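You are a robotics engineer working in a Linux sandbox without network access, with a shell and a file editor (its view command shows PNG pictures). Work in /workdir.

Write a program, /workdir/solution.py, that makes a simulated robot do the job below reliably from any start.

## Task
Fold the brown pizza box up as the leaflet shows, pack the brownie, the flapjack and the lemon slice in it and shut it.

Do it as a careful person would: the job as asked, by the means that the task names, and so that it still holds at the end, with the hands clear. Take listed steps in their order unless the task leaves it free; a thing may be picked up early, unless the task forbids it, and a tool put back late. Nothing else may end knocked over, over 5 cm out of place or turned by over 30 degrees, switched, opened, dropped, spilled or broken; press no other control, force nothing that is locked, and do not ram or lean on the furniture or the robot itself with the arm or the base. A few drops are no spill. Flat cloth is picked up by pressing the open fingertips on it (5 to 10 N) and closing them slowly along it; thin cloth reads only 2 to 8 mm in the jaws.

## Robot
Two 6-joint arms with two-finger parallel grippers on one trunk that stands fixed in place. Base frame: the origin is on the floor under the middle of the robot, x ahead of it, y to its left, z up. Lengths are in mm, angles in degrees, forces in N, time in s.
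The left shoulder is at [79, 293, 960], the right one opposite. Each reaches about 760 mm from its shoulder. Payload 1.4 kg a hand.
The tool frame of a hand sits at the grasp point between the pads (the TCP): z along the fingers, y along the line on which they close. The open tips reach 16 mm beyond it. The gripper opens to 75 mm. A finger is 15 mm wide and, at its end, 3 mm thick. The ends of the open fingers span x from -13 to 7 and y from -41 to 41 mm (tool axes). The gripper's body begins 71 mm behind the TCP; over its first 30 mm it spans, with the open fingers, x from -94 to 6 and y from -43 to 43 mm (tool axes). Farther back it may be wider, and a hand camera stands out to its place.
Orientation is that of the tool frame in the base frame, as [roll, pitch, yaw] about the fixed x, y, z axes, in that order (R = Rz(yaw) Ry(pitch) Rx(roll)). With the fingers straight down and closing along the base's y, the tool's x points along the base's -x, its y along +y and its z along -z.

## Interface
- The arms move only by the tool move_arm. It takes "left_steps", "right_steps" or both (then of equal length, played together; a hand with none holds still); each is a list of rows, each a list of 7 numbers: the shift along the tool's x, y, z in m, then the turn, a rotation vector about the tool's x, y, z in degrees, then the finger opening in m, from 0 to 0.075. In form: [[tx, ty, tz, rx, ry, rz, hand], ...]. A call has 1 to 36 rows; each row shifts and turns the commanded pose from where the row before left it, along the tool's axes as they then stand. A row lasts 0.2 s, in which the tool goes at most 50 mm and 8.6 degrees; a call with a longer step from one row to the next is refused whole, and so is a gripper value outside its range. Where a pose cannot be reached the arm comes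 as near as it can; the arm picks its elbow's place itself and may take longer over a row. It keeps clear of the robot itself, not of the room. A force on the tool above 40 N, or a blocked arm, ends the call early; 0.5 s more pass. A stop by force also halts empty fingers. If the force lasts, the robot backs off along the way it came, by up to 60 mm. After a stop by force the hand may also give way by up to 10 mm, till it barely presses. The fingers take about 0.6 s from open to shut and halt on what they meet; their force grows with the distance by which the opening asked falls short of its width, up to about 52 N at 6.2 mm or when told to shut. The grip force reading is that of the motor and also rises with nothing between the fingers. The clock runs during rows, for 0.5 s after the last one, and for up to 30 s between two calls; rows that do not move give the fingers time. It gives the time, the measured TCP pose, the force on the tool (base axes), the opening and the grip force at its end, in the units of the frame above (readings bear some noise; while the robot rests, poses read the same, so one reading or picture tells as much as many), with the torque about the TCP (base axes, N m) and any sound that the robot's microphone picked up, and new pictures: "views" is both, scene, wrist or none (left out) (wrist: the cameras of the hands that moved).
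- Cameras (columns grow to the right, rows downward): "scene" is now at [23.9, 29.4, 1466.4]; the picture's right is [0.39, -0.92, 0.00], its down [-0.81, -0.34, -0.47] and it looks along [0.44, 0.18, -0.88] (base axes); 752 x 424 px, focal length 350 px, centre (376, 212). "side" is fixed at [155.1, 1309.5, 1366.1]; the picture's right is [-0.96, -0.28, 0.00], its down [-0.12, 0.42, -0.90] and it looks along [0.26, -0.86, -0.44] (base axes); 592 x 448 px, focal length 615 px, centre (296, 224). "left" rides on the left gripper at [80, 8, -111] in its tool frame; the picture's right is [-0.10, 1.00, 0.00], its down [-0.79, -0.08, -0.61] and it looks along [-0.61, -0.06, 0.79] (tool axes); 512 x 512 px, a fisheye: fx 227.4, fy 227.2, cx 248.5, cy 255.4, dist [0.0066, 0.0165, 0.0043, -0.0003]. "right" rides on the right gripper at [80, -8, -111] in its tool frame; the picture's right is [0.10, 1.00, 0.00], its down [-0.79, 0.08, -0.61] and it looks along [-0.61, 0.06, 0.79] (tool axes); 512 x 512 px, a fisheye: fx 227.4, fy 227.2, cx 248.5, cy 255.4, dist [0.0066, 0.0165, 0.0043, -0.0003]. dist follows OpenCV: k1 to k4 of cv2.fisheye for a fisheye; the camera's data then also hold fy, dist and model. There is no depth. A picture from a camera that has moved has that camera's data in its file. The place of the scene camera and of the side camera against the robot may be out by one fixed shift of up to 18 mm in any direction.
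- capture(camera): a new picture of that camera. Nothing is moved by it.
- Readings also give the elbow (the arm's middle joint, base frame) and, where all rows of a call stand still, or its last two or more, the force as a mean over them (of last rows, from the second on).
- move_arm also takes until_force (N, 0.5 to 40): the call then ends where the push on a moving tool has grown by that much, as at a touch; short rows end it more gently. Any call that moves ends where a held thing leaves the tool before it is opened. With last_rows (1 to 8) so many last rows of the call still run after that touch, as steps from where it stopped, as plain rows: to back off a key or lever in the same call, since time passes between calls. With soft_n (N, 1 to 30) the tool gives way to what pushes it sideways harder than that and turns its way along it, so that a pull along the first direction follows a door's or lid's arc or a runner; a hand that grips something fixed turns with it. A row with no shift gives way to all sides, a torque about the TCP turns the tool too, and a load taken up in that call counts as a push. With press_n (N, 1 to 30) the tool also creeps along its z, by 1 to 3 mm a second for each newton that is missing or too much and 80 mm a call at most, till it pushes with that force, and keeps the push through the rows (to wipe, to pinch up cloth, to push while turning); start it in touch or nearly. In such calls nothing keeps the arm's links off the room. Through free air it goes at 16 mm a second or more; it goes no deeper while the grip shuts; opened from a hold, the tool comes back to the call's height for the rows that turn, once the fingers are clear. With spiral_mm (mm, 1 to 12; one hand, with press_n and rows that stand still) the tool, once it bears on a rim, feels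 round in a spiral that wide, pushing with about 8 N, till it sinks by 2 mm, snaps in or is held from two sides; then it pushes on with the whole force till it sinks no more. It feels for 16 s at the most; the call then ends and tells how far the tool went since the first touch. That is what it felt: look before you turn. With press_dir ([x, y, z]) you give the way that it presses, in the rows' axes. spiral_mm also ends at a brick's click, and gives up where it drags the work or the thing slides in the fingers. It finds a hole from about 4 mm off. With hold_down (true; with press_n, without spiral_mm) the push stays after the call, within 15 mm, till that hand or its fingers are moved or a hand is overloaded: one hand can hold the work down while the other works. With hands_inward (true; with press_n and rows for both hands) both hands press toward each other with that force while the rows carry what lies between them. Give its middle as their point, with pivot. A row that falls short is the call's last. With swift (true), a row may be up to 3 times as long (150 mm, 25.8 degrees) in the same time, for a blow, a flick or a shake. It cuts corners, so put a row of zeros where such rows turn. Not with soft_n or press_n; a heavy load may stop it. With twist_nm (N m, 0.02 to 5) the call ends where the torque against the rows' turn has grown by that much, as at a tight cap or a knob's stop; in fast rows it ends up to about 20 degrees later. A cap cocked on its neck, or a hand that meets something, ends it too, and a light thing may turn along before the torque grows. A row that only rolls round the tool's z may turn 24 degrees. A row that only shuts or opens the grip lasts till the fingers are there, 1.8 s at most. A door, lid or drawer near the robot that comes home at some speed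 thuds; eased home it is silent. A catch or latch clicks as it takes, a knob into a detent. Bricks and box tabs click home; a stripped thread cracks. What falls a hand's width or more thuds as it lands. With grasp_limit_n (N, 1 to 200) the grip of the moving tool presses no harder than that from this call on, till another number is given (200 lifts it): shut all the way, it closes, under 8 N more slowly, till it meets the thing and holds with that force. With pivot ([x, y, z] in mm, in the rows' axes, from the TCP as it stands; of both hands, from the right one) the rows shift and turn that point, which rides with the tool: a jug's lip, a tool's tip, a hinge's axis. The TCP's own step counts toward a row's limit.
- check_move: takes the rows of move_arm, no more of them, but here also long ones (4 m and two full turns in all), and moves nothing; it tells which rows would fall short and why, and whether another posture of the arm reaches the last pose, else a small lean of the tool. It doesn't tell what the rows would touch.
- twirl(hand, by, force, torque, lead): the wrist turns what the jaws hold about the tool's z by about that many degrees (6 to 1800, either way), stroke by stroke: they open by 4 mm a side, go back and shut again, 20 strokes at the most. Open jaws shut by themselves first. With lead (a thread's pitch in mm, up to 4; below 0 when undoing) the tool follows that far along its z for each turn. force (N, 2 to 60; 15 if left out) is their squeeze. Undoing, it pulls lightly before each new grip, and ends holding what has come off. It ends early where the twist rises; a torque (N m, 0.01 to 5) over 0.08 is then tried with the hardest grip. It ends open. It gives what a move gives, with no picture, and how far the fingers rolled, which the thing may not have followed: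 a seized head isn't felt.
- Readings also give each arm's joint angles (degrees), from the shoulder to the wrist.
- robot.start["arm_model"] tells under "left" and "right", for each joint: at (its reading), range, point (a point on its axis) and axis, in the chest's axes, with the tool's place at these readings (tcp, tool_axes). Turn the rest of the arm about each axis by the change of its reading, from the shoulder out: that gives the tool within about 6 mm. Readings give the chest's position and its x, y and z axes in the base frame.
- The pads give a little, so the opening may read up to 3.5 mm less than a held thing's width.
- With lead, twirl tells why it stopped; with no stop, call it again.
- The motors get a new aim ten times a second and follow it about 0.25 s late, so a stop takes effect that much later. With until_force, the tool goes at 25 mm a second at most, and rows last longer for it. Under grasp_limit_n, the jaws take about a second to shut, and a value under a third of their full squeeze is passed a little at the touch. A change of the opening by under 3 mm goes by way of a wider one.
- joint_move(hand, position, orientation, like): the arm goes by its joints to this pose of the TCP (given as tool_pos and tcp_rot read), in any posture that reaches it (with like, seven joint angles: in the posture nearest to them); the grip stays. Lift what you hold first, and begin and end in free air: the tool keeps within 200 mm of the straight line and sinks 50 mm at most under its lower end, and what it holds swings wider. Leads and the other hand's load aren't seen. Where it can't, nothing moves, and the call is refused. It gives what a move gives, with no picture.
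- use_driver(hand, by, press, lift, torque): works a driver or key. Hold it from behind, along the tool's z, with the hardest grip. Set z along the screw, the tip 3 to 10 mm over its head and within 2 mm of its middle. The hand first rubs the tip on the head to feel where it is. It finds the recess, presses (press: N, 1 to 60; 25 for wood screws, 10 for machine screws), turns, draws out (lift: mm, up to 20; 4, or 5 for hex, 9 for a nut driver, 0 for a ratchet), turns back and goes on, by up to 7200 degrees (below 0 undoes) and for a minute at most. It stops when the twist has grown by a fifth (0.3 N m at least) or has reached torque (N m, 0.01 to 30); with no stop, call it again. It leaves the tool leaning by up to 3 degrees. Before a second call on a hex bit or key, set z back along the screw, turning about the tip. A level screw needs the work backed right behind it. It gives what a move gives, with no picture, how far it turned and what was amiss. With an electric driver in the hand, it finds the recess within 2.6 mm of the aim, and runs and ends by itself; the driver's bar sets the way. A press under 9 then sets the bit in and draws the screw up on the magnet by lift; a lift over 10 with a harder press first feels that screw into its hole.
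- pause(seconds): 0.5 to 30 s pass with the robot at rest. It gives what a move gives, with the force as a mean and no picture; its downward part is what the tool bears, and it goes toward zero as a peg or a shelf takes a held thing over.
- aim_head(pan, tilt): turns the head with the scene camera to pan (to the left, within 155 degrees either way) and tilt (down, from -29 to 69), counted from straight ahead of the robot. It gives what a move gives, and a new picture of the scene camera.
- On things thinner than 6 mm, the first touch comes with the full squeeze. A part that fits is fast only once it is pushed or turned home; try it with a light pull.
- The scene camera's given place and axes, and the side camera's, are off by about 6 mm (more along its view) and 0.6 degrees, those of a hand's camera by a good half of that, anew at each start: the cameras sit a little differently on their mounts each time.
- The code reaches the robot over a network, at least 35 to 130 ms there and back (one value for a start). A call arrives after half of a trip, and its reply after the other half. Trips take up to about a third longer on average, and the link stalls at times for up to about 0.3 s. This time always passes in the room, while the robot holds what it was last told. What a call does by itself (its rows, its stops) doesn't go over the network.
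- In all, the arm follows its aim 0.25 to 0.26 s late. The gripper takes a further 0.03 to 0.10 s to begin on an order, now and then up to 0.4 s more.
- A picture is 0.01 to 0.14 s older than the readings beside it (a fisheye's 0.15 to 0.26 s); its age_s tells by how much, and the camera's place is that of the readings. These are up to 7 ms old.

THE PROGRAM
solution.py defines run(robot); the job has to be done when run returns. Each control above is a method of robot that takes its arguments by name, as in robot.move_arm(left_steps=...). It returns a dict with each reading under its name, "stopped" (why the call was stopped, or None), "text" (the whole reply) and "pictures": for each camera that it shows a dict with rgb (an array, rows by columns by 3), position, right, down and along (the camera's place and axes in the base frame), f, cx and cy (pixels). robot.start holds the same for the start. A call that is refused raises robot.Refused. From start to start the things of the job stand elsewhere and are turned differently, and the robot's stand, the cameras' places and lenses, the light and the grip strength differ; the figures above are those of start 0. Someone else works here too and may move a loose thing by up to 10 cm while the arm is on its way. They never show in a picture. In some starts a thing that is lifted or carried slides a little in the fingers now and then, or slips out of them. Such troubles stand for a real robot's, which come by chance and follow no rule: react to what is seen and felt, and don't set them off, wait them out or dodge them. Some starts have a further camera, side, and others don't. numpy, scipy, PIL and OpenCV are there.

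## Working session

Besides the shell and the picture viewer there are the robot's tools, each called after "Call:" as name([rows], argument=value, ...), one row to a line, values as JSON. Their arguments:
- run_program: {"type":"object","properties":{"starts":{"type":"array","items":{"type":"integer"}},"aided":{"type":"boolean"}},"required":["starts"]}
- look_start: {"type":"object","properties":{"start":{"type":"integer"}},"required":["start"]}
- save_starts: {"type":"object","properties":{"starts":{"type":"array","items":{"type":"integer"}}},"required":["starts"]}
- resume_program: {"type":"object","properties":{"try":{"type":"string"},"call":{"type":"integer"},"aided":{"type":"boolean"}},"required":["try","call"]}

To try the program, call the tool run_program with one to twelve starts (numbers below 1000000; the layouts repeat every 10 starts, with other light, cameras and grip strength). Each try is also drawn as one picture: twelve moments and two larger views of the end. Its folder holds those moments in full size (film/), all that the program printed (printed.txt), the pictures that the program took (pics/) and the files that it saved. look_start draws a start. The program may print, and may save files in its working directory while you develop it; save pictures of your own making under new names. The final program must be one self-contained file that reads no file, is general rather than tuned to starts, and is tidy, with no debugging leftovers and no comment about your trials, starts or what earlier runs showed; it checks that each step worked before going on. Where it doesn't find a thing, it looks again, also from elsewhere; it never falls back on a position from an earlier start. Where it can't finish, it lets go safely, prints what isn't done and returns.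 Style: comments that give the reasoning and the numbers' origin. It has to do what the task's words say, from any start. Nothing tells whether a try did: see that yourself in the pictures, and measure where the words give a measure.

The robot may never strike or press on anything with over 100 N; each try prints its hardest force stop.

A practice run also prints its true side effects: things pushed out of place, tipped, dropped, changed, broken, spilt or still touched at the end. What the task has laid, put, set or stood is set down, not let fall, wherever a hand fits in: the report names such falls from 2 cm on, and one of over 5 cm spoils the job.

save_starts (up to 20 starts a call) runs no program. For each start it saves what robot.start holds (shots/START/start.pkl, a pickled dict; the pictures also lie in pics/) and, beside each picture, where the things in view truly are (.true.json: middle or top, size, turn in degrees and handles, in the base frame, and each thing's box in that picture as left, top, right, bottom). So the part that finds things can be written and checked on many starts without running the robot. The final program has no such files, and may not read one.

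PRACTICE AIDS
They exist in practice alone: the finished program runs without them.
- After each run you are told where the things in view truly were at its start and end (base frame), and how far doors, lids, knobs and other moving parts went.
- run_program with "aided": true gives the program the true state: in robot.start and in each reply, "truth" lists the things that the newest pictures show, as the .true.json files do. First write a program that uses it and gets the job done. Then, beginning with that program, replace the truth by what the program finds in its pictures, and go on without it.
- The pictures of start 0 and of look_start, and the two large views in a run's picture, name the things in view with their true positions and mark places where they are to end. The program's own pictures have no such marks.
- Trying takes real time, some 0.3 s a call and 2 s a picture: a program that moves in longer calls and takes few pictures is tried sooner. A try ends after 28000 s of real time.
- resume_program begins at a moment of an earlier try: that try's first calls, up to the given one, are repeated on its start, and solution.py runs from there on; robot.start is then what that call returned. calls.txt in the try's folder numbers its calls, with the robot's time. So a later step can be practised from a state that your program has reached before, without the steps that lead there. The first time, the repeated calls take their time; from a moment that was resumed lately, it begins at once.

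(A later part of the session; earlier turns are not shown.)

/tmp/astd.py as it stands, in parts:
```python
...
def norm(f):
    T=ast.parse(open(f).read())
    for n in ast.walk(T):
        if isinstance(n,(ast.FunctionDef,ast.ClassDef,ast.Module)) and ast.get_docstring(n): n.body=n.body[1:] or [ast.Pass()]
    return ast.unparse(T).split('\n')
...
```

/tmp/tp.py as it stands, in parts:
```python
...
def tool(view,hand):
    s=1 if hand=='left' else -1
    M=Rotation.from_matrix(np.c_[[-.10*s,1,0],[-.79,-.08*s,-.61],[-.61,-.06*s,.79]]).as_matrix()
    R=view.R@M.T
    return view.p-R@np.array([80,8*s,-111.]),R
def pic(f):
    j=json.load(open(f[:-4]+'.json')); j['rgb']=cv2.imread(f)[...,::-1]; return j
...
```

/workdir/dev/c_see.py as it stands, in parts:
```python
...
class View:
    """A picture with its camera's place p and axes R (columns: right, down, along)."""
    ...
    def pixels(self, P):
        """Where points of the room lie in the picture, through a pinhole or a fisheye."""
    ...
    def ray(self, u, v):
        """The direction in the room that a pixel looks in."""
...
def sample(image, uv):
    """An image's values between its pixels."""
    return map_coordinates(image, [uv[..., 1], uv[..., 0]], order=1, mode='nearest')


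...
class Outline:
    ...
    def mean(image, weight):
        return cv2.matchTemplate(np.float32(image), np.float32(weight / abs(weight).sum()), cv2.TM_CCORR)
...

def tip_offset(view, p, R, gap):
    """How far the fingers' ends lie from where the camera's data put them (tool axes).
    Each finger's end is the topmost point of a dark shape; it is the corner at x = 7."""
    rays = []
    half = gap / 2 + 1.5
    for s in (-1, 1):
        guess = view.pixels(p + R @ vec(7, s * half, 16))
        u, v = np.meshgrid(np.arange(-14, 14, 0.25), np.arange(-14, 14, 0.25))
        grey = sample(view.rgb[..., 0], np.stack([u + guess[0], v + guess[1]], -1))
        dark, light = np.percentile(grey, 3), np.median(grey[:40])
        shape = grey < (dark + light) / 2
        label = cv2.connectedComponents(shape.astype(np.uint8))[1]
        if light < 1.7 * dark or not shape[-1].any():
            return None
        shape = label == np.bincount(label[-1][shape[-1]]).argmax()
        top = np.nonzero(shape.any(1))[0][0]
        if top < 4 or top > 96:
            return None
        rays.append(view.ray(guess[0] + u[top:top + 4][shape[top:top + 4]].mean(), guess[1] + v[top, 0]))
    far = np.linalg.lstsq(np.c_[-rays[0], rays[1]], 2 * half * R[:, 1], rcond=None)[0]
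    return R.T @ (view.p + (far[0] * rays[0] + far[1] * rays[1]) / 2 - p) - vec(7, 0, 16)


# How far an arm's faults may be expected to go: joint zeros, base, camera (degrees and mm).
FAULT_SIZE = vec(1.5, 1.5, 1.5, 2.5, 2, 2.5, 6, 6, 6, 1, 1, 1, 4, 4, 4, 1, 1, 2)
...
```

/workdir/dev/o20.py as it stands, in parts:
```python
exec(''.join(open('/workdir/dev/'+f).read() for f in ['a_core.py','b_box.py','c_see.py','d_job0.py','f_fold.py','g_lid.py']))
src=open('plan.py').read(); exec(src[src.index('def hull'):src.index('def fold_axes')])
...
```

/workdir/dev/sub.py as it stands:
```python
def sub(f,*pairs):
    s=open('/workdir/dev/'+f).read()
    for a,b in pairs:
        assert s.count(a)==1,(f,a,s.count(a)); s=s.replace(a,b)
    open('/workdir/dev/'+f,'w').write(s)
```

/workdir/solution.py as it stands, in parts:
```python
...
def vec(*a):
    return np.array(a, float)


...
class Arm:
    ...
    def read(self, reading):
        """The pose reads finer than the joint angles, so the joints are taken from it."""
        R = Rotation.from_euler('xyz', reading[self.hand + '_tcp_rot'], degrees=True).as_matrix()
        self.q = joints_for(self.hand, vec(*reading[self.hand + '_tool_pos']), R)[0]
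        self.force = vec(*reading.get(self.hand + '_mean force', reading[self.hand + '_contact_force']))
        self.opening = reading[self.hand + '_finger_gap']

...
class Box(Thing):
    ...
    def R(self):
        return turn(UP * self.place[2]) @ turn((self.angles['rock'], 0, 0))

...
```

```bash
cd /workdir; rm -rf dev_bak_083; cp -r dev dev_bak_083; cd dev; cat > /tmp/ed1.py <<'E'
from sub import sub
s=open('c_see.py').read()
old=s[s.index('def tip_offset('):s.index('# How far an arm\'s faults may be expected')]
new='''def finger_end(view, guess):
    """The pixel where a finger ends, or None. It is the topmost point of a dark shape that comes up from below.
    A camera that sits 6 degrees askew shows it 24 pixels from the guess, so a wide look comes before the fine one."""
    for step in (0.5, 0.25):
        uv = guess + step * np.stack(np.meshgrid(np.arange(-56, 56), np.arange(-44, 68)), -1)
        grey = sample(view.rgb[..., 0], uv)
        dark, light = np.percentile(grey[-30:], 4), np.median(grey[:40])
        shape = grey < (dark + light) / 2
        label = cv2.connectedComponents(shape.astype(np.uint8))[1]
        if light < 1.7 * dark or not shape[-1].any():
            return None
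        shape = label == np.bincount(label[-1][shape[-1]]).argmax()
        top = np.nonzero(shape.any(1))[0][0]
        if not 4 <= top <= 96:
            return None
        guess = vec(uv[top:top + 4, :, 0][shape[top:top + 4]].mean(), uv[top, 0, 1])
    return guess


def tip_offset(view, p, R, gap):
    """How far the fingers' ends lie from where the camera's data put them (tool axes), or None.
    Of each end the camera sees the corner at x = 7."""
    half = gap / 2 + 1.5
    guesses = [view.pixels(p + R @ vec(7, s * half, 16)) for s in (-1, 1)]
    ends = [finger_end(view, guess) for guess in guesses]
    # Both fingers are off alike, unless one has merged with something dark behind it.
    if any(end is None for end in ends) or np.linalg.norm(np.diff(np.subtract(ends, guesses), axis=0)) > 9:
        return None
    rays = [view.ray(*end) for end in ends]
    far = np.linalg.lstsq(np.c_[-rays[0], rays[1]], 2 * half * R[:, 1], rcond=None)[0]
    return R.T @ (view.p + (far[0] * rays[0] + far[1] * rays[1]) / 2 - p) - vec(7, 0, 16)


'''
sub('c_see.py',(old,new))
E
PYTHONPATH=.:$PYTHONPATH python3 /tmp/ed1.py; cd ..; ./mkfinal >/dev/null; cat > /tmp/tr.py <<'E'
import sys, re, glob, os, numpy as np, cv2, importlib.util
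sys.argv=['x','/workdir/solution_082.py']; sys.path.insert(0,'/tmp')
from tp import S, tool, pic
spec=importlib.util.spec_from_file_location('N','/workdir/solution.py'); N=importlib.util.module_from_spec(spec); spec.loader.exec_module(N)
runs={}
for d in sorted(glob.glob('/workdir/runs/0[678]*_start*')):
    if os.path.exists(d+'/pics/006_left.png') and os.path.exists(d+'/pics/015_right.png'): runs[int(d.split('start')[-1])]=d
no=nn=tot=0; diffs=[]; so=[]; sn=[]; dd=[]
for st,d in sorted(runs.items()):
    for hand,names in (('left',('006','009','011')),('right',('015','018','020'))):
        O=[];W=[]
        for n in names:
            f=f'{d}/pics/{n}_{hand}.png'
            if not os.path.exists(f): continue
            view=S.View(pic(f)); p,R=tool(view,hand)
            o,w=S.tip_offset(view,p,R,75),N.tip_offset(view,p,R,75); tot+=1
            g=[view.pixels(p+R@S.vec(7,s*39,16)) for s in (-1,1)]; e=[N.finger_end(view,x) for x in g]
            if all(x is not None for x in e): dd.append((e[1]-g[1])-(e[0]-g[0]))
            no+=o is None; nn+=w is None
            if o is not None: O.append(o)
            if w is not None: W.append(w)
            if w is None: print('new None',st,hand,n,[None if x is None else (x-y).round(1) for x,y in zip(e,g)], o)
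        if O and W:
            diffs.append(np.median(W,0)-np.median(O,0)); so.append(np.ptp(O,axis=0)); sn.append(np.ptp(W,axis=0))
            if abs(diffs[-1]).max()>0.6 or sn[-1].max()>1: print(st,hand,np.round(O,1).tolist(),np.round(W,1).tolist())
        else: print(st,hand,'old',len(O),'new',np.round(W,1).tolist())
print(tot,'None old',no,'new',nn); print('diff',np.mean(diffs,0),np.std(diffs,0)); print('ptp old',np.mean(so,0),'new',np.mean(sn,0))
dd=np.array(dd); print('between',dd.mean(0),dd.std(0),np.sort(np.linalg.norm(dd,axis=1))[-8:])
E
python3 /tmp/tr.py
```

```text
21 right [[-6.5, 1.1, 2.2], [-7.1, 0.8, 3.3], [-6.6, 1.2, 2.3]] [[-6.6, 1.1, 2.3], [-7.0, 0.8, 3.2], [-6.6, 1.2, 2.2]]
new None 23 right 020 [None, array([-3.8,  3.5])] None
new None 26 right 020 [array([-29.7,  -5. ]), array([-2.5,  0.5])] [-0.46730504 -1.72294037 -0.30007396]
29 right old 0 new [[-7.8, 0.7, -0.5], [-7.6, 0.7, -0.9], [-7.7, 0.7, -1.0]]
41 left [[-0.5, -0.3, -4.3], [-0.5, -0.3, -4.2], [0.9, -0.7, -5.6]] [[-0.4, -0.3, -4.4], [-0.6, -0.4, -4.2], [0.8, -0.7, -5.6]]
42 left old 0 new [[-3.8, -3.8, -5.9], [-4.1, -3.9, -5.6], [-4.1, -3.9, -5.5]]
new None 43 right 020 [None, array([-1.9, -1. ])] None
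new None 49 right 020 [array([-40.3, -17.5]), array([-0.6,  2.5])] [  7.58013794  -5.03738012 -13.28919054]
50 left [[0.5, 0.5, 1.8], [7.0, 4.3, -8.3], [0.7, 0.5, 1.7]] [[0.4, 0.5, 1.8], [6.7, 4.2, -7.9], [0.7, 0.4, 1.7]]
52 left [[-1.9, -0.3, -4.6], [-2.4, -0.2, -3.3], [-2.1, -0.4, -4.3]] [[-2.0, -0.3, -4.6], [-2.4, -0.2, -3.6], [-2.2, -0.4, -4.3]]
61 left [[2.1, 2.3, -3.2], [2.1, 2.4, -3.2], [2.0, 2.6, -2.3]] [[2.1, 2.4, -3.2], [2.1, 2.4, -3.3], [2.0, 2.6, -2.2]]
new None 69 right 018 [array([-11.6,   2.5]), array([1.3, 3.5])] [ 2.19610051 -1.39028773 -7.68802013]
new None 79 right 020 [None, array([-2.5,  2.8])] [-0.7520021  -1.81918332 -1.46792442]
new None 80 left 009 [array([-2.6,  4. ]), array([ 8. , -2.8])] [  9.64463706   4.16603727 -16.55731843]
new None 89 right 020 [array([-40.3, -22. ]), array([5.1, 9.2])] None
104 right old 0 new [[-8.3, 1.9, 1.2], [-7.7, 2.0, 0.5], [-8.2, 1.9, 0.9]]
109 right [[-1.9, 0.4, -1.1], [-1.0, 0.0, -1.9], [-1.5, 0.2, -2.0]] [[-2.0, 0.4, -1.1], [1.3, -1.5, -6.2], [-1.6, 0.3, -1.7]]
new None 110 left 009 [array([-3.4,  5.5]), array([11.5, -4. ])] [  9.57280315   3.71575611 -17.09153664]
111 left [[2.6, 0.8, -5.6], [2.6, 0.8, -5.5], [3.2, 0.6, -6.5]] [[2.6, 0.8, -5.5], [2.6, 0.8, -5.5], [3.2, 0.6, -6.5]]
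2412 left old 0 new [[-11.3, 1.7, 1.0], [-11.2, 1.8, 1.3], [-11.4, 1.8, 1.1]]
4614 left [[-1.2, -0.3, 1.1], [-1.3, -0.3, 1.6], [0.3, -1.0, -1.2]] [[-1.2, -0.3, 1.2], [-1.3, -0.4, 1.4], [0.3, -1.0, -1.2]]
new None 9119 right 020 [array([-39.6, -27.2]), array([-1.1,  5.5])] None
356 None old 19 new 10
diff [-0.02793955  0.00155218 -0.03186765] [0.06269178 0.02549169 0.09749798]
ptp old [0.61545681 0.3061907  0.87423001] new [0.31283972 0.14318751 0.45620637]
between [1.33407004 0.09560907] [5.09442621 2.78195353] [ 8.94132591 12.56733988 12.90474971 17.63786523 27.73050023 44.4496021
 50.5561498  55.14195705]
```

```bash
cd /workdir; echo "print(np.sort(np.linalg.norm(dd,axis=1))[-40:].round(1)); print(np.median(dd,0))" >> /tmp/tr.py; python3 /tmp/tr.py | tail -4; grep -n "survey(" dev/*.py; sed -n 175,260p dev/d_job0.py
```

```text
[ 5.3  5.4  5.4  5.4  5.5  5.5  5.6  5.6  5.7  5.9  5.9  6.   6.1  6.3
  6.5  6.6  6.7  6.9  7.   7.4  7.5  7.5  7.5  7.6  7.6  7.6  7.7  7.7
  7.8  7.8  7.9  7.9  8.9 12.6 12.9 17.6 27.7 44.4 50.6 55.1]
[0.93491705 0.        ]
dev/d_job0.py:111:    def survey(self, postures):
dev/d_job0.py:147:        self.survey(POSTURES[:3])
dev/f_fold.py:209:        self.survey(POSTURES)
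        """Looks down on the box, from elsewhere if that does not show it, and takes over what is seen."""
        for shift in ((0, 0, 0), (-50, 50 * SIDE[hand], 20), (-50, -50, 20)):
            self.move(**{hand: self.look_way(hand, self.box.at(0, y * SIDE[hand], 195) + shift)}, rest=2)
            view = self.hand_view(hand)
            box = self.fit_box([view, *also], unsure)
            if box:
                self.box = box
                versus(self, 'look')   #D
                self.park(hand)
                return view
        raise Failed('the box is not where it was')

    def seen_in(self, view):
        """The box, with its creases as they are known, where a picture shows it; the old one if that fits better."""
        seen = refine(search(self.box, view, vec(130, 130), np.arange(-24, 25, 6))[0], [view], {'place': (10, 10, 5)}, (8, 4, 2))
        near = refine(self.box, [view], {'place': (6, 6, 3)}, (8, 4, 2))
        LOG('   confirm', seen.place - self.box.place, near.place - self.box.place, [round(agreement(b, [view])[0]) for b in (seen, near, self.box)])   #D
        return max((self.box, near, seen), key=lambda box: agreement(box, [view])[0] / (1.25 if box is seen else 1))

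    def confirm(self, hand):
        """A last look from just above: someone may have moved the box while the hand was on its way.
        The two hands' cameras may disagree by 8 mm or so, which is no cause for alarm."""
        seen = self.seen_in(self.hand_view(hand))
        if self.box.distance(seen.place) > 15:
            self.box = seen
            raise Failed('the box has been moved')
        return seen

    def put_down(self):
        """Sets down what the hands hold up, before they let go of it."""

    def draw_back(self, hand):
        """Lets go and rises clear of the box, toward the hand's own shoulder."""
        arm = self.arms[hand]
        p, R = arm.pose()
        if np.linalg.norm(p - self.park_way(hand).p) < 20:
            return
        if arm.opening > arm.gap + 1:
            self.release(hand, Way(p, R, min(arm.opening + 30, 75)), grasp_limit_n=200)
        rise = [Way(p + z * UP - 0.2 * z * outward(hand, p), R, speed=20) for z in range(20, 121, 20)]
        self.move(**{hand: [w for w in rise if w.p[2] < TABLE + 220 and arm.solve(w.p, R)[1] > 5] + [self.park_way(hand)]})

    def withdraw(self):
        """Takes both hands safely off the work. Where one is in the other's way, that one goes on the second round."""
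        hands = HANDS[::-1] if self.pin and self.pin[0] == HANDS[0] else HANDS      # one that holds the box down goes last
        self.pin = None
        for step, *hand in [(self.put_down,)] + [(self.draw_back, hand) for hand in hands * 2]:
            try:
                step(*hand)
            except self.mishaps as why:
                print('drawing back:', why)
                LOG('!! drawing back', why)   #D

    def attempt(self, what, step):
        """Whether a step runs to its end. If it does not, the hands are drawn back."""
        try:
            step()
            return True
        except self.mishaps as why:
            print('%s: %s' % (what, why))
            LOG('!!', what, why)   #D
            self.withdraw()
            return False

    def insist(self, what, done, step, check, tries=6):
        """Does a step, looks, and does it again until the look shows that it has worked."""
        for _ in range(tries):
            if done():
                return
            self.attempt(what, step)
            if not self.attempt('checking on ' + what, check):
                check()
        if not done():
            raise Failed(what + ' did not work')
```

```bash
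cd /workdir/dev; cat > /tmp/ed2.py <<'E'
from sub import sub
sub('c_see.py',
("""    A camera that sits 6 degrees askew shows it 24 pixels from the guess, so a wide look comes before the fine one.""",
 """    Each mm that the camera is out on its mount shifts it by 1.5 pixels, so a wide look comes before the fine one."""),
("""    # Both fingers are off alike, unless one has merged with something dark behind it.
    if any(end is None for end in ends) or np.linalg.norm(np.diff(np.subtract(ends, guesses), axis=0)) > 9:""",
"""    # Both are off alike, unless one has merged with something dark. 15 pixels allow for a camera 18 mm too near or far.
    if any(end is None for end in ends) or np.linalg.norm(np.diff(np.subtract(ends, guesses), axis=0)) > 15:"""))
E
PYTHONPATH=.:$PYTHONPATH python3 /tmp/ed2.py; cd ..; ./mkfinal >/dev/null; python3 /tmp/tr.py | tail -9 | head -5; grep -n "def finger_end" -A34 solution.py
```

```text
356 None old 19 new 8
diff [-0.0270522   0.00149087 -0.03302575] [0.06380542 0.02558174 0.10098106]
ptp old [0.61545681 0.3061907  0.87423001] new [0.40540128 0.19403207 0.57911571]
between [1.33407004 0.09560907] [5.09442621 2.78195353] [ 8.94132591 12.56733988 12.90474971 17.63786523 27.73050023 44.4496021
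 50.5561498  55.14195705]
783:def finger_end(view, guess):
784-    """The pixel where a finger ends, or None. It is the topmost point of a dark shape that comes up from below.
785-    Each mm that the camera is out on its mount shifts it by 1.5 pixels, so a wide look comes before the fine one."""
786-    for step in (0.5, 0.25):
787-        uv = guess + step * np.stack(np.meshgrid(np.arange(-56, 56), np.arange(-44, 68)), -1)
788-        grey = sample(view.rgb[..., 0], uv)
789-        dark, light = np.percentile(grey[-30:], 4), np.median(grey[:40])
790-        shape = grey < (dark + light) / 2
791-        label = cv2.connectedComponents(shape.astype(np.uint8))[1]
792-        if light < 1.7 * dark or not shape[-1].any():
793-            return None
794-        shape = label == np.bincount(label[-1][shape[-1]]).argmax()
795-        top = np.nonzero(shape.any(1))[0][0]
796-        if not 4 <= top <= 96:
797-            return None
798-        guess = vec(uv[top:top + 4, :, 0][shape[top:top + 4]].mean(), uv[top, 0, 1])
799-    return guess
800-
801-
802-def tip_offset(view, p, R, gap):
803-    """How far the fingers' ends lie from where the camera's data put them (tool axes), or None.
804-    Of each end the camera sees the corner at x = 7."""
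805-    half = gap / 2 + 1.5
806-    guesses = [view.pixels(p + R @ vec(7, s * half, 16)) for s in (-1, 1)]
807-    ends = [finger_end(view, guess) for guess in guesses]
808-    # Both are off alike, unless one has merged with something dark. 15 pixels allow for a camera 18 mm too near or far.
809-    if any(end is None for end in ends) or np.linalg.norm(np.diff(np.subtract(ends, guesses), axis=0)) > 15:
810-        return None
811-    rays = [view.ray(*end) for end in ends]
812-    far = np.linalg.lstsq(np.c_[-rays[0], rays[1]], 2 * half * R[:, 1], rcond=None)[0]
813-    return R.T @ (view.p + (far[0] * rays[0] + far[1] * rays[1]) / 2 - p) - vec(7, 0, 16)
814-
815-
816-# How far an arm's faults may be expected to go: joint zeros, base, camera (degrees and mm).
817-FAULT_SIZE = vec(1.5, 1.5, 1.5, 2.5, 2, 2.5, 6, 6, 6, 1, 1, 1, 4, 4, 4, 1, 1, 2)
```

Call:
run_program(starts=[2412,200,201,202,203,204,205,206,207,208,209,214])

```text
start 2412: the program ran to its end; ended at 1094 s after 472 calls; force stops 0; side effects: none; picture: runs/084_start2412/film.png
truly, at the start (base frame, mm): brown pizza box middle [497.0, 46.0, 741.0], turned 17.0 degrees; brownie middle [374.0, -317.0, 750.0], turned 42.0 degrees; brown pizza box inside top [497.0, 48.0, 743.0], turned 17.0 degrees; flapjack middle [518.0, -269.0, 750.0], turned 28.0 degrees; lemon slice middle [666.0, -298.0, 750.0], turned 90.0 degrees; brown pizza box left back ear middle [349.0, 129.0, 741.0], turned to 0.0 degrees (shut 90.0, open 0.0); brown pizza box left side middle [384.0, 12.0, 741.0], turned to 0.0 degrees (shut 90.0, open 0.0); brown pizza box left lid wing middle [324.0, 249.0, 741.0], turned to 0.0 degrees (shut 90.0, open 0.0); brown pizza box back wall middle [462.0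, 164.0, 741.0], turned to -0.0 degrees (shut 90.0, open 0.0); brown pizza box left front ear middle [420.0, -105.0, 741.0], turned to -0.0 degrees (shut 90.0, open 0.0); brown pizza box lid middle [428.0, 277.0, 741.0], turned to 0.0 degrees (shut 90.0, open 0.0); brown pizza box inner wall middle [550.0, -129.0, 741.0], turned to -0.0 degrees (shut 90.0, open 0.0); brown pizza box front wall middle [533.0, -72.0, 741.0], turned to -0.0 degrees (shut 90.0, open 0.0); brown pizza box wall top middle [541.0, -101.0, 741.0], turned to -0.0 degrees (shut 90.0, open 0.0); brown pizza box right back ear middle [575.0, 197.0, 741.0], turned to 0.0 degrees (shut 90.0, open 0.0); brown pizza box right side middle [611.0, 80.0, 741.0], turned to 0.0 degrees (shut 90.0, open 0.0)
truly, at the end (base frame, mm): brown pizza box middle [426.0, 82.0, 741.0], turned 4.0 degrees; brownie middle [420.0, 100.0, 753.0], turned 1.0 degrees; brown pizza box inside top [426.0, 84.0, 743.0], turned 4.0 degrees; flapjack middle [416.0, 144.0, 753.0], turned 1.0 degrees; lemon slice middle [413.0, 43.0, 753.0], turned -177.0 degrees; brown pizza box left back ear middle [357.0, 170.0, 768.0], turned to 90.8 degrees (shut 90.0, open 0.0); brown pizza box back wall middle [419.0, 179.0, 768.0], turned to 89.5 degrees (shut 90.0, open 0.0); brown pizza box right back ear middle [481.0, 180.0, 768.0], turned to 89.6 degrees (shut 90.0, open 0.0); brown pizza box lid middle [425.0, 88.0, 791.0], turned to 92.6 degrees (shut 90.0, open 0.0); brown pizza box left lid wing middle [339.0, 79.0, 770.0], turned to 90.2 degrees (shut 90.0, open 0.0); brown pizza box left side middle [334.0, 76.0, 768.0], turned to 89.5 degrees (shut 90.0, open 0.0); brown pizza box right lid wing middle [513.0, 91.0, 770.0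], turned to 89.4 degrees (shut 90.0, open 0.0); brown pizza box right side middle [517.0, 89.0, 768.0], turned to 89.5 degrees (shut 90.0, open 0.0); brown pizza box wall top middle [433.0, -11.0, 795.0], turned to 81.8 degrees (shut 90.0, open 0.0); brown pizza box left front ear middle [370.0, -16.0, 768.0], turned to 89.6 degrees (shut 90.0, open 0.0); brown pizza box lid flap middle [432.0, -4.0, 766.0], turned to 87.5 degrees (shut 90.0, open 0.0)
truly, parts that move: brown pizza box left back ear turns from 90 (shut) to 0 (open) degrees: 0 at the start, -19.5 to 157.6 on the way, 90.8 at the end; brown pizza box left side turns from 90 (shut) to 0 (open) degrees: 0 at the start, 0 to 143.3 on the way, 89.5 at the end; brown pizza box left lid wing turns from 90 (shut) to 0 (open) degrees: 0 at the start, 0 to 152.4 on the way, 90.2 at the end; brown pizza box back wall turns from 90 (shut) to 0 (open) degrees: -0 at the start, -2.4 to 90.5 on the way, 89.5 at the end; brown pizza box left front ear turns from 90 (shut) to 0 (open) degrees: -0 at the start, -19.5 to 141.8 on the way, 89.6 at the end; brown pizza box lid turns from 90 (shut) to 0 (open) degrees: 0 at the start, -1.2 to 92.6 on the way, 92.6 at the end; brown pizza box inner wall turns from 90 (shut) to 0 (open) degrees: -0 at the start, -0 to 110.9 on the way, 97.4 at the end; brown pizza box front wall turns from 90 (shut) to 0 (open) degrees: -0 at the start, -0.1 to 90.7 on the way, 89.5 at the end
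packing the brownie: the brownie has been moved
The box is folded, packed and shut.

start 200: the program ran to its end; ended at 1093 s after 492 calls; force stops 0; side effects: none; picture: runs/084_start200/film.png
truly, at the start (base frame, mm): brown pizza box middle [458.0, 228.0, 741.0], turned -4.0 degrees; brownie middle [405.0, -169.0, 750.0], turned -7.0 degrees; brown pizza box inside top [458.0, 230.0, 743.0], turned -4.0 degrees; flapjack middle [408.0, -67.0, 750.0], turned -80.0 degrees; lemon slice middle [685.0, -143.0, 750.0], turned 64.0 degrees; brown pizza box left side middle [340.0, 236.0, 741.0], turned to 0.0 degrees (shut 90.0, open 0.0); brown pizza box left front ear middle [332.0, 114.0, 741.0], turned to -0.0 degrees (shut 90.0, open 0.0); brown pizza box left back ear middle [349.0, 358.0, 741.0], turned to 0.0 degrees (shut 90.0, open 0.0); brown pizza box front wall middle [450.0, 105.0, 741.0], turned to -0.0 degrees (shut 90.0, open 0.0); brown pizza box back wall middle [466.0, 351.0, 741.0], turned to -0.0 degrees (shut 90.0, open 0.0); brown pizza box wall top middle [448.0, 75.0, 741.0], turned to -0.0 degrees (shut 90.0, open 0.0); brown pizza box inner wall middle [446.0, 46.0, 741.0], turned to -0.0 degrees (shut 90.0, open 0.0); brown pizza box right side middle [576.0, 220.0, 741.0], turned to 0.0 degrees (shut 90.0, open 0.0); brown pizza box left lid wing middle [367.0, 480.0, 741.0], turned to 0.0 degrees (shut 90.0, open 0.0); brown pizza box right front ear middle [567.0, 98.0, 741.0], turned to -0.0 degrees (shut 90.0, open 0.0); brown pizza box right back ear middle [584.0, 342.0, 741.0], turned to 0.0 degrees (shut 90.0, open 0.0)
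truly, at the end (base frame, mm): brown pizza box middle [418.0, 80.0, 741.0], turned 6.0 degrees; brownie middle [405.0, 143.0, 753.0], turned 1.0 degrees; brown pizza box inside top [418.0, 82.0, 743.0], turned 6.0 degrees; flapjack middle [411.0, 102.0, 753.0], turned -179.0 degrees; lemon slice middle [403.0, 37.0, 753.0], turned 6.0 degrees; brown pizza box left back ear middle [346.0, 166.0, 768.0], turned to 89.6 degrees (shut 90.0, open 0.0); brown pizza box back wall middle [408.0, 177.0, 768.0], turned to 89.4 degrees (shut 90.0, open 0.0); brown pizza box right back ear middle [470.0, 180.0, 768.0], turned to 89.6 degrees (shut 90.0, open 0.0); brown pizza box lid middle [418.0, 86.0, 791.0], turned to 92.7 degrees (shut 90.0, open 0.0); brown pizza box left lid wing middle [331.0, 74.0, 770.0], turned to 89.3 degrees (shut 90.0, open 0.0); brown pizza box left side middle [327.0, 70.0, 768.0], turned to 89.5 degrees (shut 90.0, open 0.0); brown pizza box right lid wing middle [505.0, 93.0, 770.0], turned to 89.6 degrees (shut 90.0, open 0.0); brown pizza box right side middle [510.0, 90.0, 768.0], turned to 89.5 degrees (shut 90.0, open 0.0); brown pizza box wall top middle [429.0, -13.0, 795.0], turned to 80.1 degrees (shut 90.0, open 0.0); brown pizza box left front ear middle [367.0, -19.0, 768.0], turned to 89.6 degrees (shut 90.0, open 0.0); brown pizza box lid flap middle [428.0, -5.0, 766.0], turned to 87.4 degrees (shut 90.0, open 0.0)
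truly, parts that move: brown pizza box left side turns from 90 (shut) to 0 (open) degrees: 0 at the start, 0 to 145.7 on the way, 89.5 at the end; brown pizza box left front ear turns from 90 (shut) to 0 (open) degrees: -0 at the start, -26.3 to 142.9 on the way, 89.6 at the end; brown pizza box left back ear turns from 90 (shut) to 0 (open) degrees: 0 at the start, -26.3 to 153.7 on the way, 89.6 at the end; brown pizza box front wall turns from 90 (shut) to 0 (open) degrees: -0 at the start, -0.1 to 90.4 on the way, 89.6 at the end; brown pizza box back wall turns from 90 (shut) to 0 (open) degrees: -0 at the start, -0.9 to 90.5 on the way, 89.4 at the end; brown pizza box wall top turns from 90 (shut) to 0 (open) degrees: -0 at the start, -0.2 to 97.3 on the way, 80.1 at the end; brown pizza box inner wall turns from 90 (shut) to 0 (open) degrees: -0 at the start, -0 to 110.5 on the way, 99 at the end; brown pizza box right side turns from 90 (shut) to 0 (open) degrees: 0 at the start, 0 to 142.5 on the way, 89.5 at the end
packing the flapjack: the flapjack has been moved
The box is folded, packed and shut.

start 201: the program ran to its end; ended at 1079 s after 477 calls; force stops 0; side effects: none; picture: runs/084_start201/film.png
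truly, at the start (base frame, mm): brown pizza box middle [496.0, 136.0, 741.0], turned 2.0 degrees; brownie middle [418.0, -224.0, 750.0], turned 92.0 degrees; brown pizza box inside top [496.0, 137.0, 743.0], turned 2.0 degrees; flapjack middle [545.0, -190.0, 750.0], turned 36.0 degrees; lemon slice middle [711.0, -198.0, 750.0], turned 18.0 degrees; brown pizza box left side middle [378.0, 132.0, 741.0], turned to 0.0 degrees (shut 90.0, open 0.0); brown pizza box left front ear middle [381.0, 10.0, 741.0], turned to -0.0 degrees (shut 90.0, open 0.0); brown pizza box left back ear middle [374.0, 255.0, 741.0], turned to 0.0 degrees (shut 90.0, open 0.0); brown pizza box front wall middle [499.0, 13.0, 741.0], turned to -0.0 degrees (shut 90.0, open 0.0); brown pizza box back wall middle [492.0, 259.0, 741.0], turned to -0.0 degrees (shut 90.0, open 0.0); brown pizza box wall top middle [500.0, -17.0, 741.0], turned to -0.0 degrees (shut 90.0, open 0.0); brown pizza box inner wall middle [501.0, -47.0, 741.0], turned to -0.0 degrees (shut 90.0, open 0.0); brown pizza box left lid wing middle [381.0, 377.0, 741.0], turned to 0.0 degrees (shut 90.0, open 0.0); brown pizza box right side middle [614.0, 139.0, 741.0], turned to 0.0 degrees (shut 90.0, open 0.0); brown pizza box lid middle [489.0, 377.0, 741.0], turned to 0.0 degrees (shut 90.0, open 0.0); brown pizza box right front ear middle [617.0, 17.0, 741.0], turned to -0.0 degrees (shut 90.0, open 0.0)
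truly, at the end (base frame, mm): brown pizza box middle [445.0, 86.0, 741.0], turned 6.0 degrees; brownie middle [430.0, 145.0, 753.0], turned 2.0 degrees; brown pizza box inside top [445.0, 88.0, 743.0], turned 6.0 degrees; flapjack middle [437.0, 104.0, 753.0], turned 1.0 degrees; lemon slice middle [432.0, 44.0, 753.0], turned 7.0 degrees; brown pizza box left back ear middle [374.0, 173.0, 768.0], turned to 89.6 degrees (shut 90.0, open 0.0); brown pizza box back wall middle [435.0, 183.0, 768.0], turned to 89.5 degrees (shut 90.0, open 0.0); brown pizza box right back ear middle [498.0, 186.0, 768.0], turned to 89.6 degrees (shut 90.0, open 0.0); brown pizza box lid middle [445.0, 92.0, 791.0], turned to 92.6 degrees (shut 90.0, open 0.0); brown pizza box left lid wing middle [358.0, 80.0, 770.0], turned to 89.0 degrees (shut 90.0, open 0.0); brown pizza box left side middle [354.0, 77.0, 768.0], turned to 89.5 degrees (shut 90.0, open 0.0); brown pizza box right lid wing middle [532.0, 98.0, 770.0], turned to 89.3 degrees (shut 90.0, open 0.0); brown pizza box right side middle [537.0, 96.0, 768.0], turned to 89.5 degrees (shut 90.0, open 0.0); brown pizza box wall top middle [455.0, -7.0, 795.0], turned to 80.2 degrees (shut 90.0, open 0.0); brown pizza box left front ear middle [393.0, -13.0, 768.0], turned to 89.6 degrees (shut 90.0, open 0.0); brown pizza box lid flap middle [454.0, 1.0, 766.0], turned to 87.6 degrees (shut 90.0, open 0.0)
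truly, parts that move: brown pizza box left side turns from 90 (shut) to 0 (open) degrees: 0 at the start, 0 to 144.1 on the way, 89.5 at the end; brown pizza box left front ear turns from 90 (shut) to 0 (open) degrees: -0 at the start, -21.8 to 144.3 on the way, 89.6 at the end; brown pizza box left back ear turns from 90 (shut) to 0 (open) degrees: 0 at the start, -21.7 to 141 on the way, 89.6 at the end; brown pizza box front wall turns from 90 (shut) to 0 (open) degrees: -0 at the start, -0.1 to 90.4 on the way, 89.6 at the end; brown pizza box back wall turns from 90 (shut) to 0 (open) degrees: -0 at the start, -1.5 to 90.5 on the way, 89.5 at the end; brown pizza box wall top turns from 90 (shut) to 0 (open) degrees: -0 at the start, -0.4 to 97.4 on the way, 80.2 at the end; brown pizza box inner wall turns from 90 (shut) to 0 (open) degrees: -0 at the start, -0 to 110.1 on the way, 98.9 at the end; brown pizza box left lid wing turns from 90 (shut) to 0 (open) degrees: 0 at the start, -0.5 to 150.8 on the way, 89 at the end
packing the flapjack: the flapjack has been moved
The box is folded, packed and shut.

start 202: the program ran to its end; ended at 1117 s after 493 calls; force stops 0; side effects: none; picture: runs/084_start202/film.png
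truly, at the start (base frame, mm): brown pizza box middle [497.0, 46.0, 741.0], turned 17.0 degrees; brownie middle [374.0, -317.0, 750.0], turned 42.0 degrees; brown pizza box inside top [497.0, 48.0, 743.0], turned 17.0 degrees; flapjack middle [518.0, -269.0, 750.0], turned 28.0 degrees; lemon slice middle [666.0, -298.0, 750.0], turned 90.0 degrees; brown pizza box left back ear middle [349.0, 129.0, 741.0], turned to 0.0 degrees (shut 90.0, open 0.0); brown pizza box left side middle [384.0, 12.0, 741.0], turned to 0.0 degrees (shut 90.0, open 0.0); brown pizza box left lid wing middle [324.0, 249.0, 741.0], turned to 0.0 degrees (shut 90.0, open 0.0); brown pizza box back wall middle [462.0, 164.0, 741.0], turned to -0.0 degrees (shut 90.0, open 0.0); brown pizza box left front ear middle [420.0, -105.0, 741.0], turned to -0.0 degrees (shut 90.0, open 0.0); brown pizza box lid middle [428.0, 277.0, 741.0], turned to 0.0 degrees (shut 90.0, open 0.0); brown pizza box front wall middle [533.0, -72.0, 741.0], turned to -0.0 degrees (shut 90.0, open 0.0); brown pizza box wall top middle [541.0, -101.0, 741.0], turned to -0.0 degrees (shut 90.0, open 0.0); brown pizza box inner wall middle [550.0, -129.0, 741.0], turned to -0.0 degrees (shut 90.0, open 0.0); brown pizza box right back ear middle [575.0, 197.0, 741.0], turned to 0.0 degrees (shut 90.0, open 0.0); brown pizza box right side middle [611.0, 80.0, 741.0], turned to 0.0 degrees (shut 90.0, open 0.0)
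truly, at the end (base frame, mm): brown pizza box middle [423.0, 81.0, 741.0], turned 4.0 degrees; brownie middle [420.0, 102.0, 753.0], turned 1.0 degrees; brown pizza box inside top [423.0, 83.0, 743.0], turned 4.0 degrees; flapjack middle [412.0, 143.0, 753.0], turned 1.0 degrees; lemon slice middle [417.0, 43.0, 753.0], turned -177.0 degrees; brown pizza box left back ear middle [354.0, 170.0, 768.0], turned to 89.6 degrees (shut 90.0, open 0.0); brown pizza box back wall middle [416.0, 178.0, 768.0], turned to 89.6 degrees (shut 90.0, open 0.0); brown pizza box right back ear middle [479.0, 179.0, 768.0], turned to 89.6 degrees (shut 90.0, open 0.0); brown pizza box lid middle [423.0, 87.0, 791.0], turned to 92.4 degrees (shut 90.0, open 0.0); brown pizza box left lid wing middle [336.0, 78.0, 770.0], turned to 89.5 degrees (shut 90.0, open 0.0); brown pizza box left side middle [331.0, 75.0, 768.0], turned to 89.5 degrees (shut 90.0, open 0.0); brown pizza box right lid wing middle [510.0, 90.0, 770.0], turned to 89.6 degrees (shut 90.0, open 0.0); brown pizza box right side middle [514.0, 88.0, 768.0], turned to 89.5 degrees (shut 90.0, open 0.0); brown pizza box wall top middle [429.0, -12.0, 795.0], turned to 80.9 degrees (shut 90.0, open 0.0); brown pizza box left front ear middle [367.0, -16.0, 768.0], turned to 89.6 degrees (shut 90.0, open 0.0); brown pizza box lid flap middle [429.0, -5.0, 766.0], turned to 87.7 degrees (shut 90.0, open 0.0)
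truly, parts that move: brown pizza box left back ear turns from 90 (shut) to 0 (open) degrees: 0 at the start, -22 to 151.4 on the way, 89.6 at the end; brown pizza box left side turns from 90 (shut) to 0 (open) degrees: 0 at the start, 0 to 144.2 on the way, 89.5 at the end; brown pizza box left lid wing turns from 90 (shut) to 0 (open) degrees: 0 at the start, 0 to 151.8 on the way, 89.5 at the end; brown pizza box back wall turns from 90 (shut) to 0 (open) degrees: -0 at the start, -0.8 to 90.5 on the way, 89.6 at the end; brown pizza box left front ear turns from 90 (shut) to 0 (open) degrees: -0 at the start, -22 to 145.7 on the way, 89.6 at the end; brown pizza box lid turns from 90 (shut) to 0 (open) degrees: 0 at the start, -1.2 to 92.4 on the way, 92.4 at the end; brown pizza box front wall turns from 90 (shut) to 0 (open) degrees: -0 at the start, -0.1 to 90.6 on the way, 89.5 at the end; brown pizza box wall top turns from 90 (shut) to 0 (open) degrees: -0 at the start, -0.2 to 98.4 on the way, 80.9 at the end
folding the lid's wing: a move was cut short: left hand out of reach, approached as far as the arm can: row 2 (row 2: the arm would meet the robot's body; short by 10.0 mm and 0.0 degrees)
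checking on folding the lid's wing: the box has been moved
The box is folded, packed and shut.

start 203: the program ran to its end; ended at 1015 s after 449 calls; force stops 0; side effects: none; picture: runs/084_start203/film.png
truly, at the start (base frame, mm): brown pizza box middle [457.0, 71.0, 741.0], turned 22.0 degrees; brownie middle [300.0, -272.0, 750.0], turned 165.0 degrees; brown pizza box inside top [456.0, 73.0, 743.0], turned 22.0 degrees; flapjack middle [467.0, -188.0, 750.0], turned -166.0 degrees; lemon slice middle [460.0, -303.0, 750.0], turned -168.0 degrees; brown pizza box left front ear middle [394.0, -87.0, 741.0], turned to -0.0 degrees (shut 90.0, open 0.0); brown pizza box left back ear middle [301.0, 140.0, 741.0], turned to 0.0 degrees (shut 90.0, open 0.0); brown pizza box left side middle [348.0, 26.0, 741.0], turned to 0.0 degrees (shut 90.0, open 0.0); brown pizza box left lid wing middle [264.0, 257.0, 741.0], turned to 0.0 degrees (shut 90.0, open 0.0); brown pizza box back wall middle [410.0, 185.0, 741.0], turned to -0.0 degrees (shut 90.0, open 0.0); brown pizza box inner wall middle [526.0, -98.0, 741.0], turned to -0.0 degrees (shut 90.0, open 0.0); brown pizza box wall top middle [515.0, -70.0, 741.0], turned to -0.0 degrees (shut 90.0, open 0.0); brown pizza box front wall middle [504.0, -43.0, 741.0], turned to -0.0 degrees (shut 90.0, open 0.0); brown pizza box lid middle [365.0, 294.0, 741.0], turned to 0.0 degrees (shut 90.0, open 0.0); brown pizza box right back ear middle [520.0, 230.0, 741.0], turned to 0.0 degrees (shut 90.0, open 0.0); brown pizza box right side middle [566.0, 116.0, 741.0], turned to 0.0 degrees (shut 90.0, open 0.0)
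truly, at the end (base frame, mm): brown pizza box middle [426.0, 79.0, 741.0], turned 4.0 degrees; brownie middle [421.0, 40.0, 753.0], turned -176.0 degrees; brown pizza box inside top [426.0, 81.0, 743.0], turned 4.0 degrees; flapjack middle [415.0, 140.0, 753.0], turned 178.0 degrees; lemon slice middle [410.0, 99.0, 753.0], turned 178.0 degrees; brown pizza box left back ear middle [357.0, 168.0, 768.0], turned to 89.5 degrees (shut 90.0, open 0.0); brown pizza box back wall middle [419.0, 176.0, 768.0], turned to 88.6 degrees (shut 90.0, open 0.0); brown pizza box right back ear middle [482.0, 176.0, 768.0], turned to 89.5 degrees (shut 90.0, open 0.0); brown pizza box lid middle [426.0, 85.0, 791.0], turned to 93.5 degrees (shut 90.0, open 0.0); brown pizza box left lid wing middle [339.0, 76.0, 770.0], turned to 89.2 degrees (shut 90.0, open 0.0); brown pizza box left side middle [335.0, 73.0, 768.0], turned to 89.5 degrees (shut 90.0, open 0.0); brown pizza box right lid wing middle [513.0, 88.0, 770.0], turned to 89.5 degrees (shut 90.0, open 0.0); brown pizza box right side middle [518.0, 85.0, 768.0], turned to 89.5 degrees (shut 90.0, open 0.0); brown pizza box wall top middle [433.0, -14.0, 795.0], turned to 80.5 degrees (shut 90.0, open 0.0); brown pizza box left front ear middle [370.0, -19.0, 768.0], turned to 89.6 degrees (shut 90.0, open 0.0); brown pizza box lid flap middle [432.0, -6.0, 766.0], turned to 86.5 degrees (shut 90.0, open 0.0)
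truly, parts that move: brown pizza box left front ear turns from 90 (shut) to 0 (open) degrees: -0 at the start, -24.3 to 149.4 on the way, 89.6 at the end; brown pizza box left back ear turns from 90 (shut) to 0 (open) degrees: 0 at the start, -24.2 to 157.4 on the way, 89.5 at the end; brown pizza box left side turns from 90 (shut) to 0 (open) degrees: 0 at the start, 0 to 145 on the way, 89.5 at the end; brown pizza box left lid wing turns from 90 (shut) to 0 (open) degrees: 0 at the start, -0.7 to 150.5 on the way, 89.2 at the end; brown pizza box back wall turns from 90 (shut) to 0 (open) degrees: -0 at the start, -1.3 to 90.5 on the way, 88.6 at the end; brown pizza box inner wall turns from 90 (shut) to 0 (open) degrees: -0 at the start, -0 to 107.5 on the way, 98.6 at the end; brown pizza box wall top turns from 90 (shut) to 0 (open) degrees: -0 at the start, -0.4 to 98.1 on the way, 80.5 at the end; brown pizza box front wall turns from 90 (shut) to 0 (open) degrees: -0 at the start, -0.5 to 90.6 on the way, 89.5 at the end
The box is folded, packed and shut.

start 204: the program ran to its end; ended at 1042 s after 459 calls; force stops 0; side effects: none; picture: runs/084_start204/film.png
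truly, at the start (base frame, mm): brown pizza box middle [389.0, 133.0, 741.0], turned -11.0 degrees; brownie middle [327.0, -165.0, 750.0], turned 137.0 degrees; brown pizza box inside top [389.0, 135.0, 743.0], turned -11.0 degrees; flapjack middle [475.0, -177.0, 750.0], turned 128.0 degrees; lemon slice middle [594.0, -144.0, 750.0], turned 126.0 degrees; brown pizza box inner wall middle [353.0, -46.0, 741.0], turned to -0.0 degrees (shut 90.0, open 0.0); brown pizza box wall top middle [359.0, -17.0, 741.0], turned to -0.0 degrees (shut 90.0, open 0.0); brown pizza box left side middle [273.0, 156.0, 741.0], turned to 0.0 degrees (shut 90.0, open 0.0); brown pizza box front wall middle [365.0, 12.0, 741.0], turned to -0.0 degrees (shut 90.0, open 0.0); brown pizza box left front ear middle [249.0, 35.0, 741.0], turned to -0.0 degrees (shut 90.0, open 0.0); brown pizza box right front ear middle [481.0, -10.0, 741.0], turned to -0.0 degrees (shut 90.0, open 0.0); brown pizza box left back ear middle [296.0, 276.0, 741.0], turned to 0.0 degrees (shut 90.0, open 0.0); brown pizza box back wall middle [412.0, 254.0, 741.0], turned to -0.0 degrees (shut 90.0, open 0.0); brown pizza box right side middle [505.0, 110.0, 741.0], turned to 0.0 degrees (shut 90.0, open 0.0); brown pizza box right back ear middle [528.0, 230.0, 741.0], turned to 0.0 degrees (shut 90.0, open 0.0); brown pizza box lid middle [435.0, 370.0, 741.0], turned to 0.0 degrees (shut 90.0, open 0.0)
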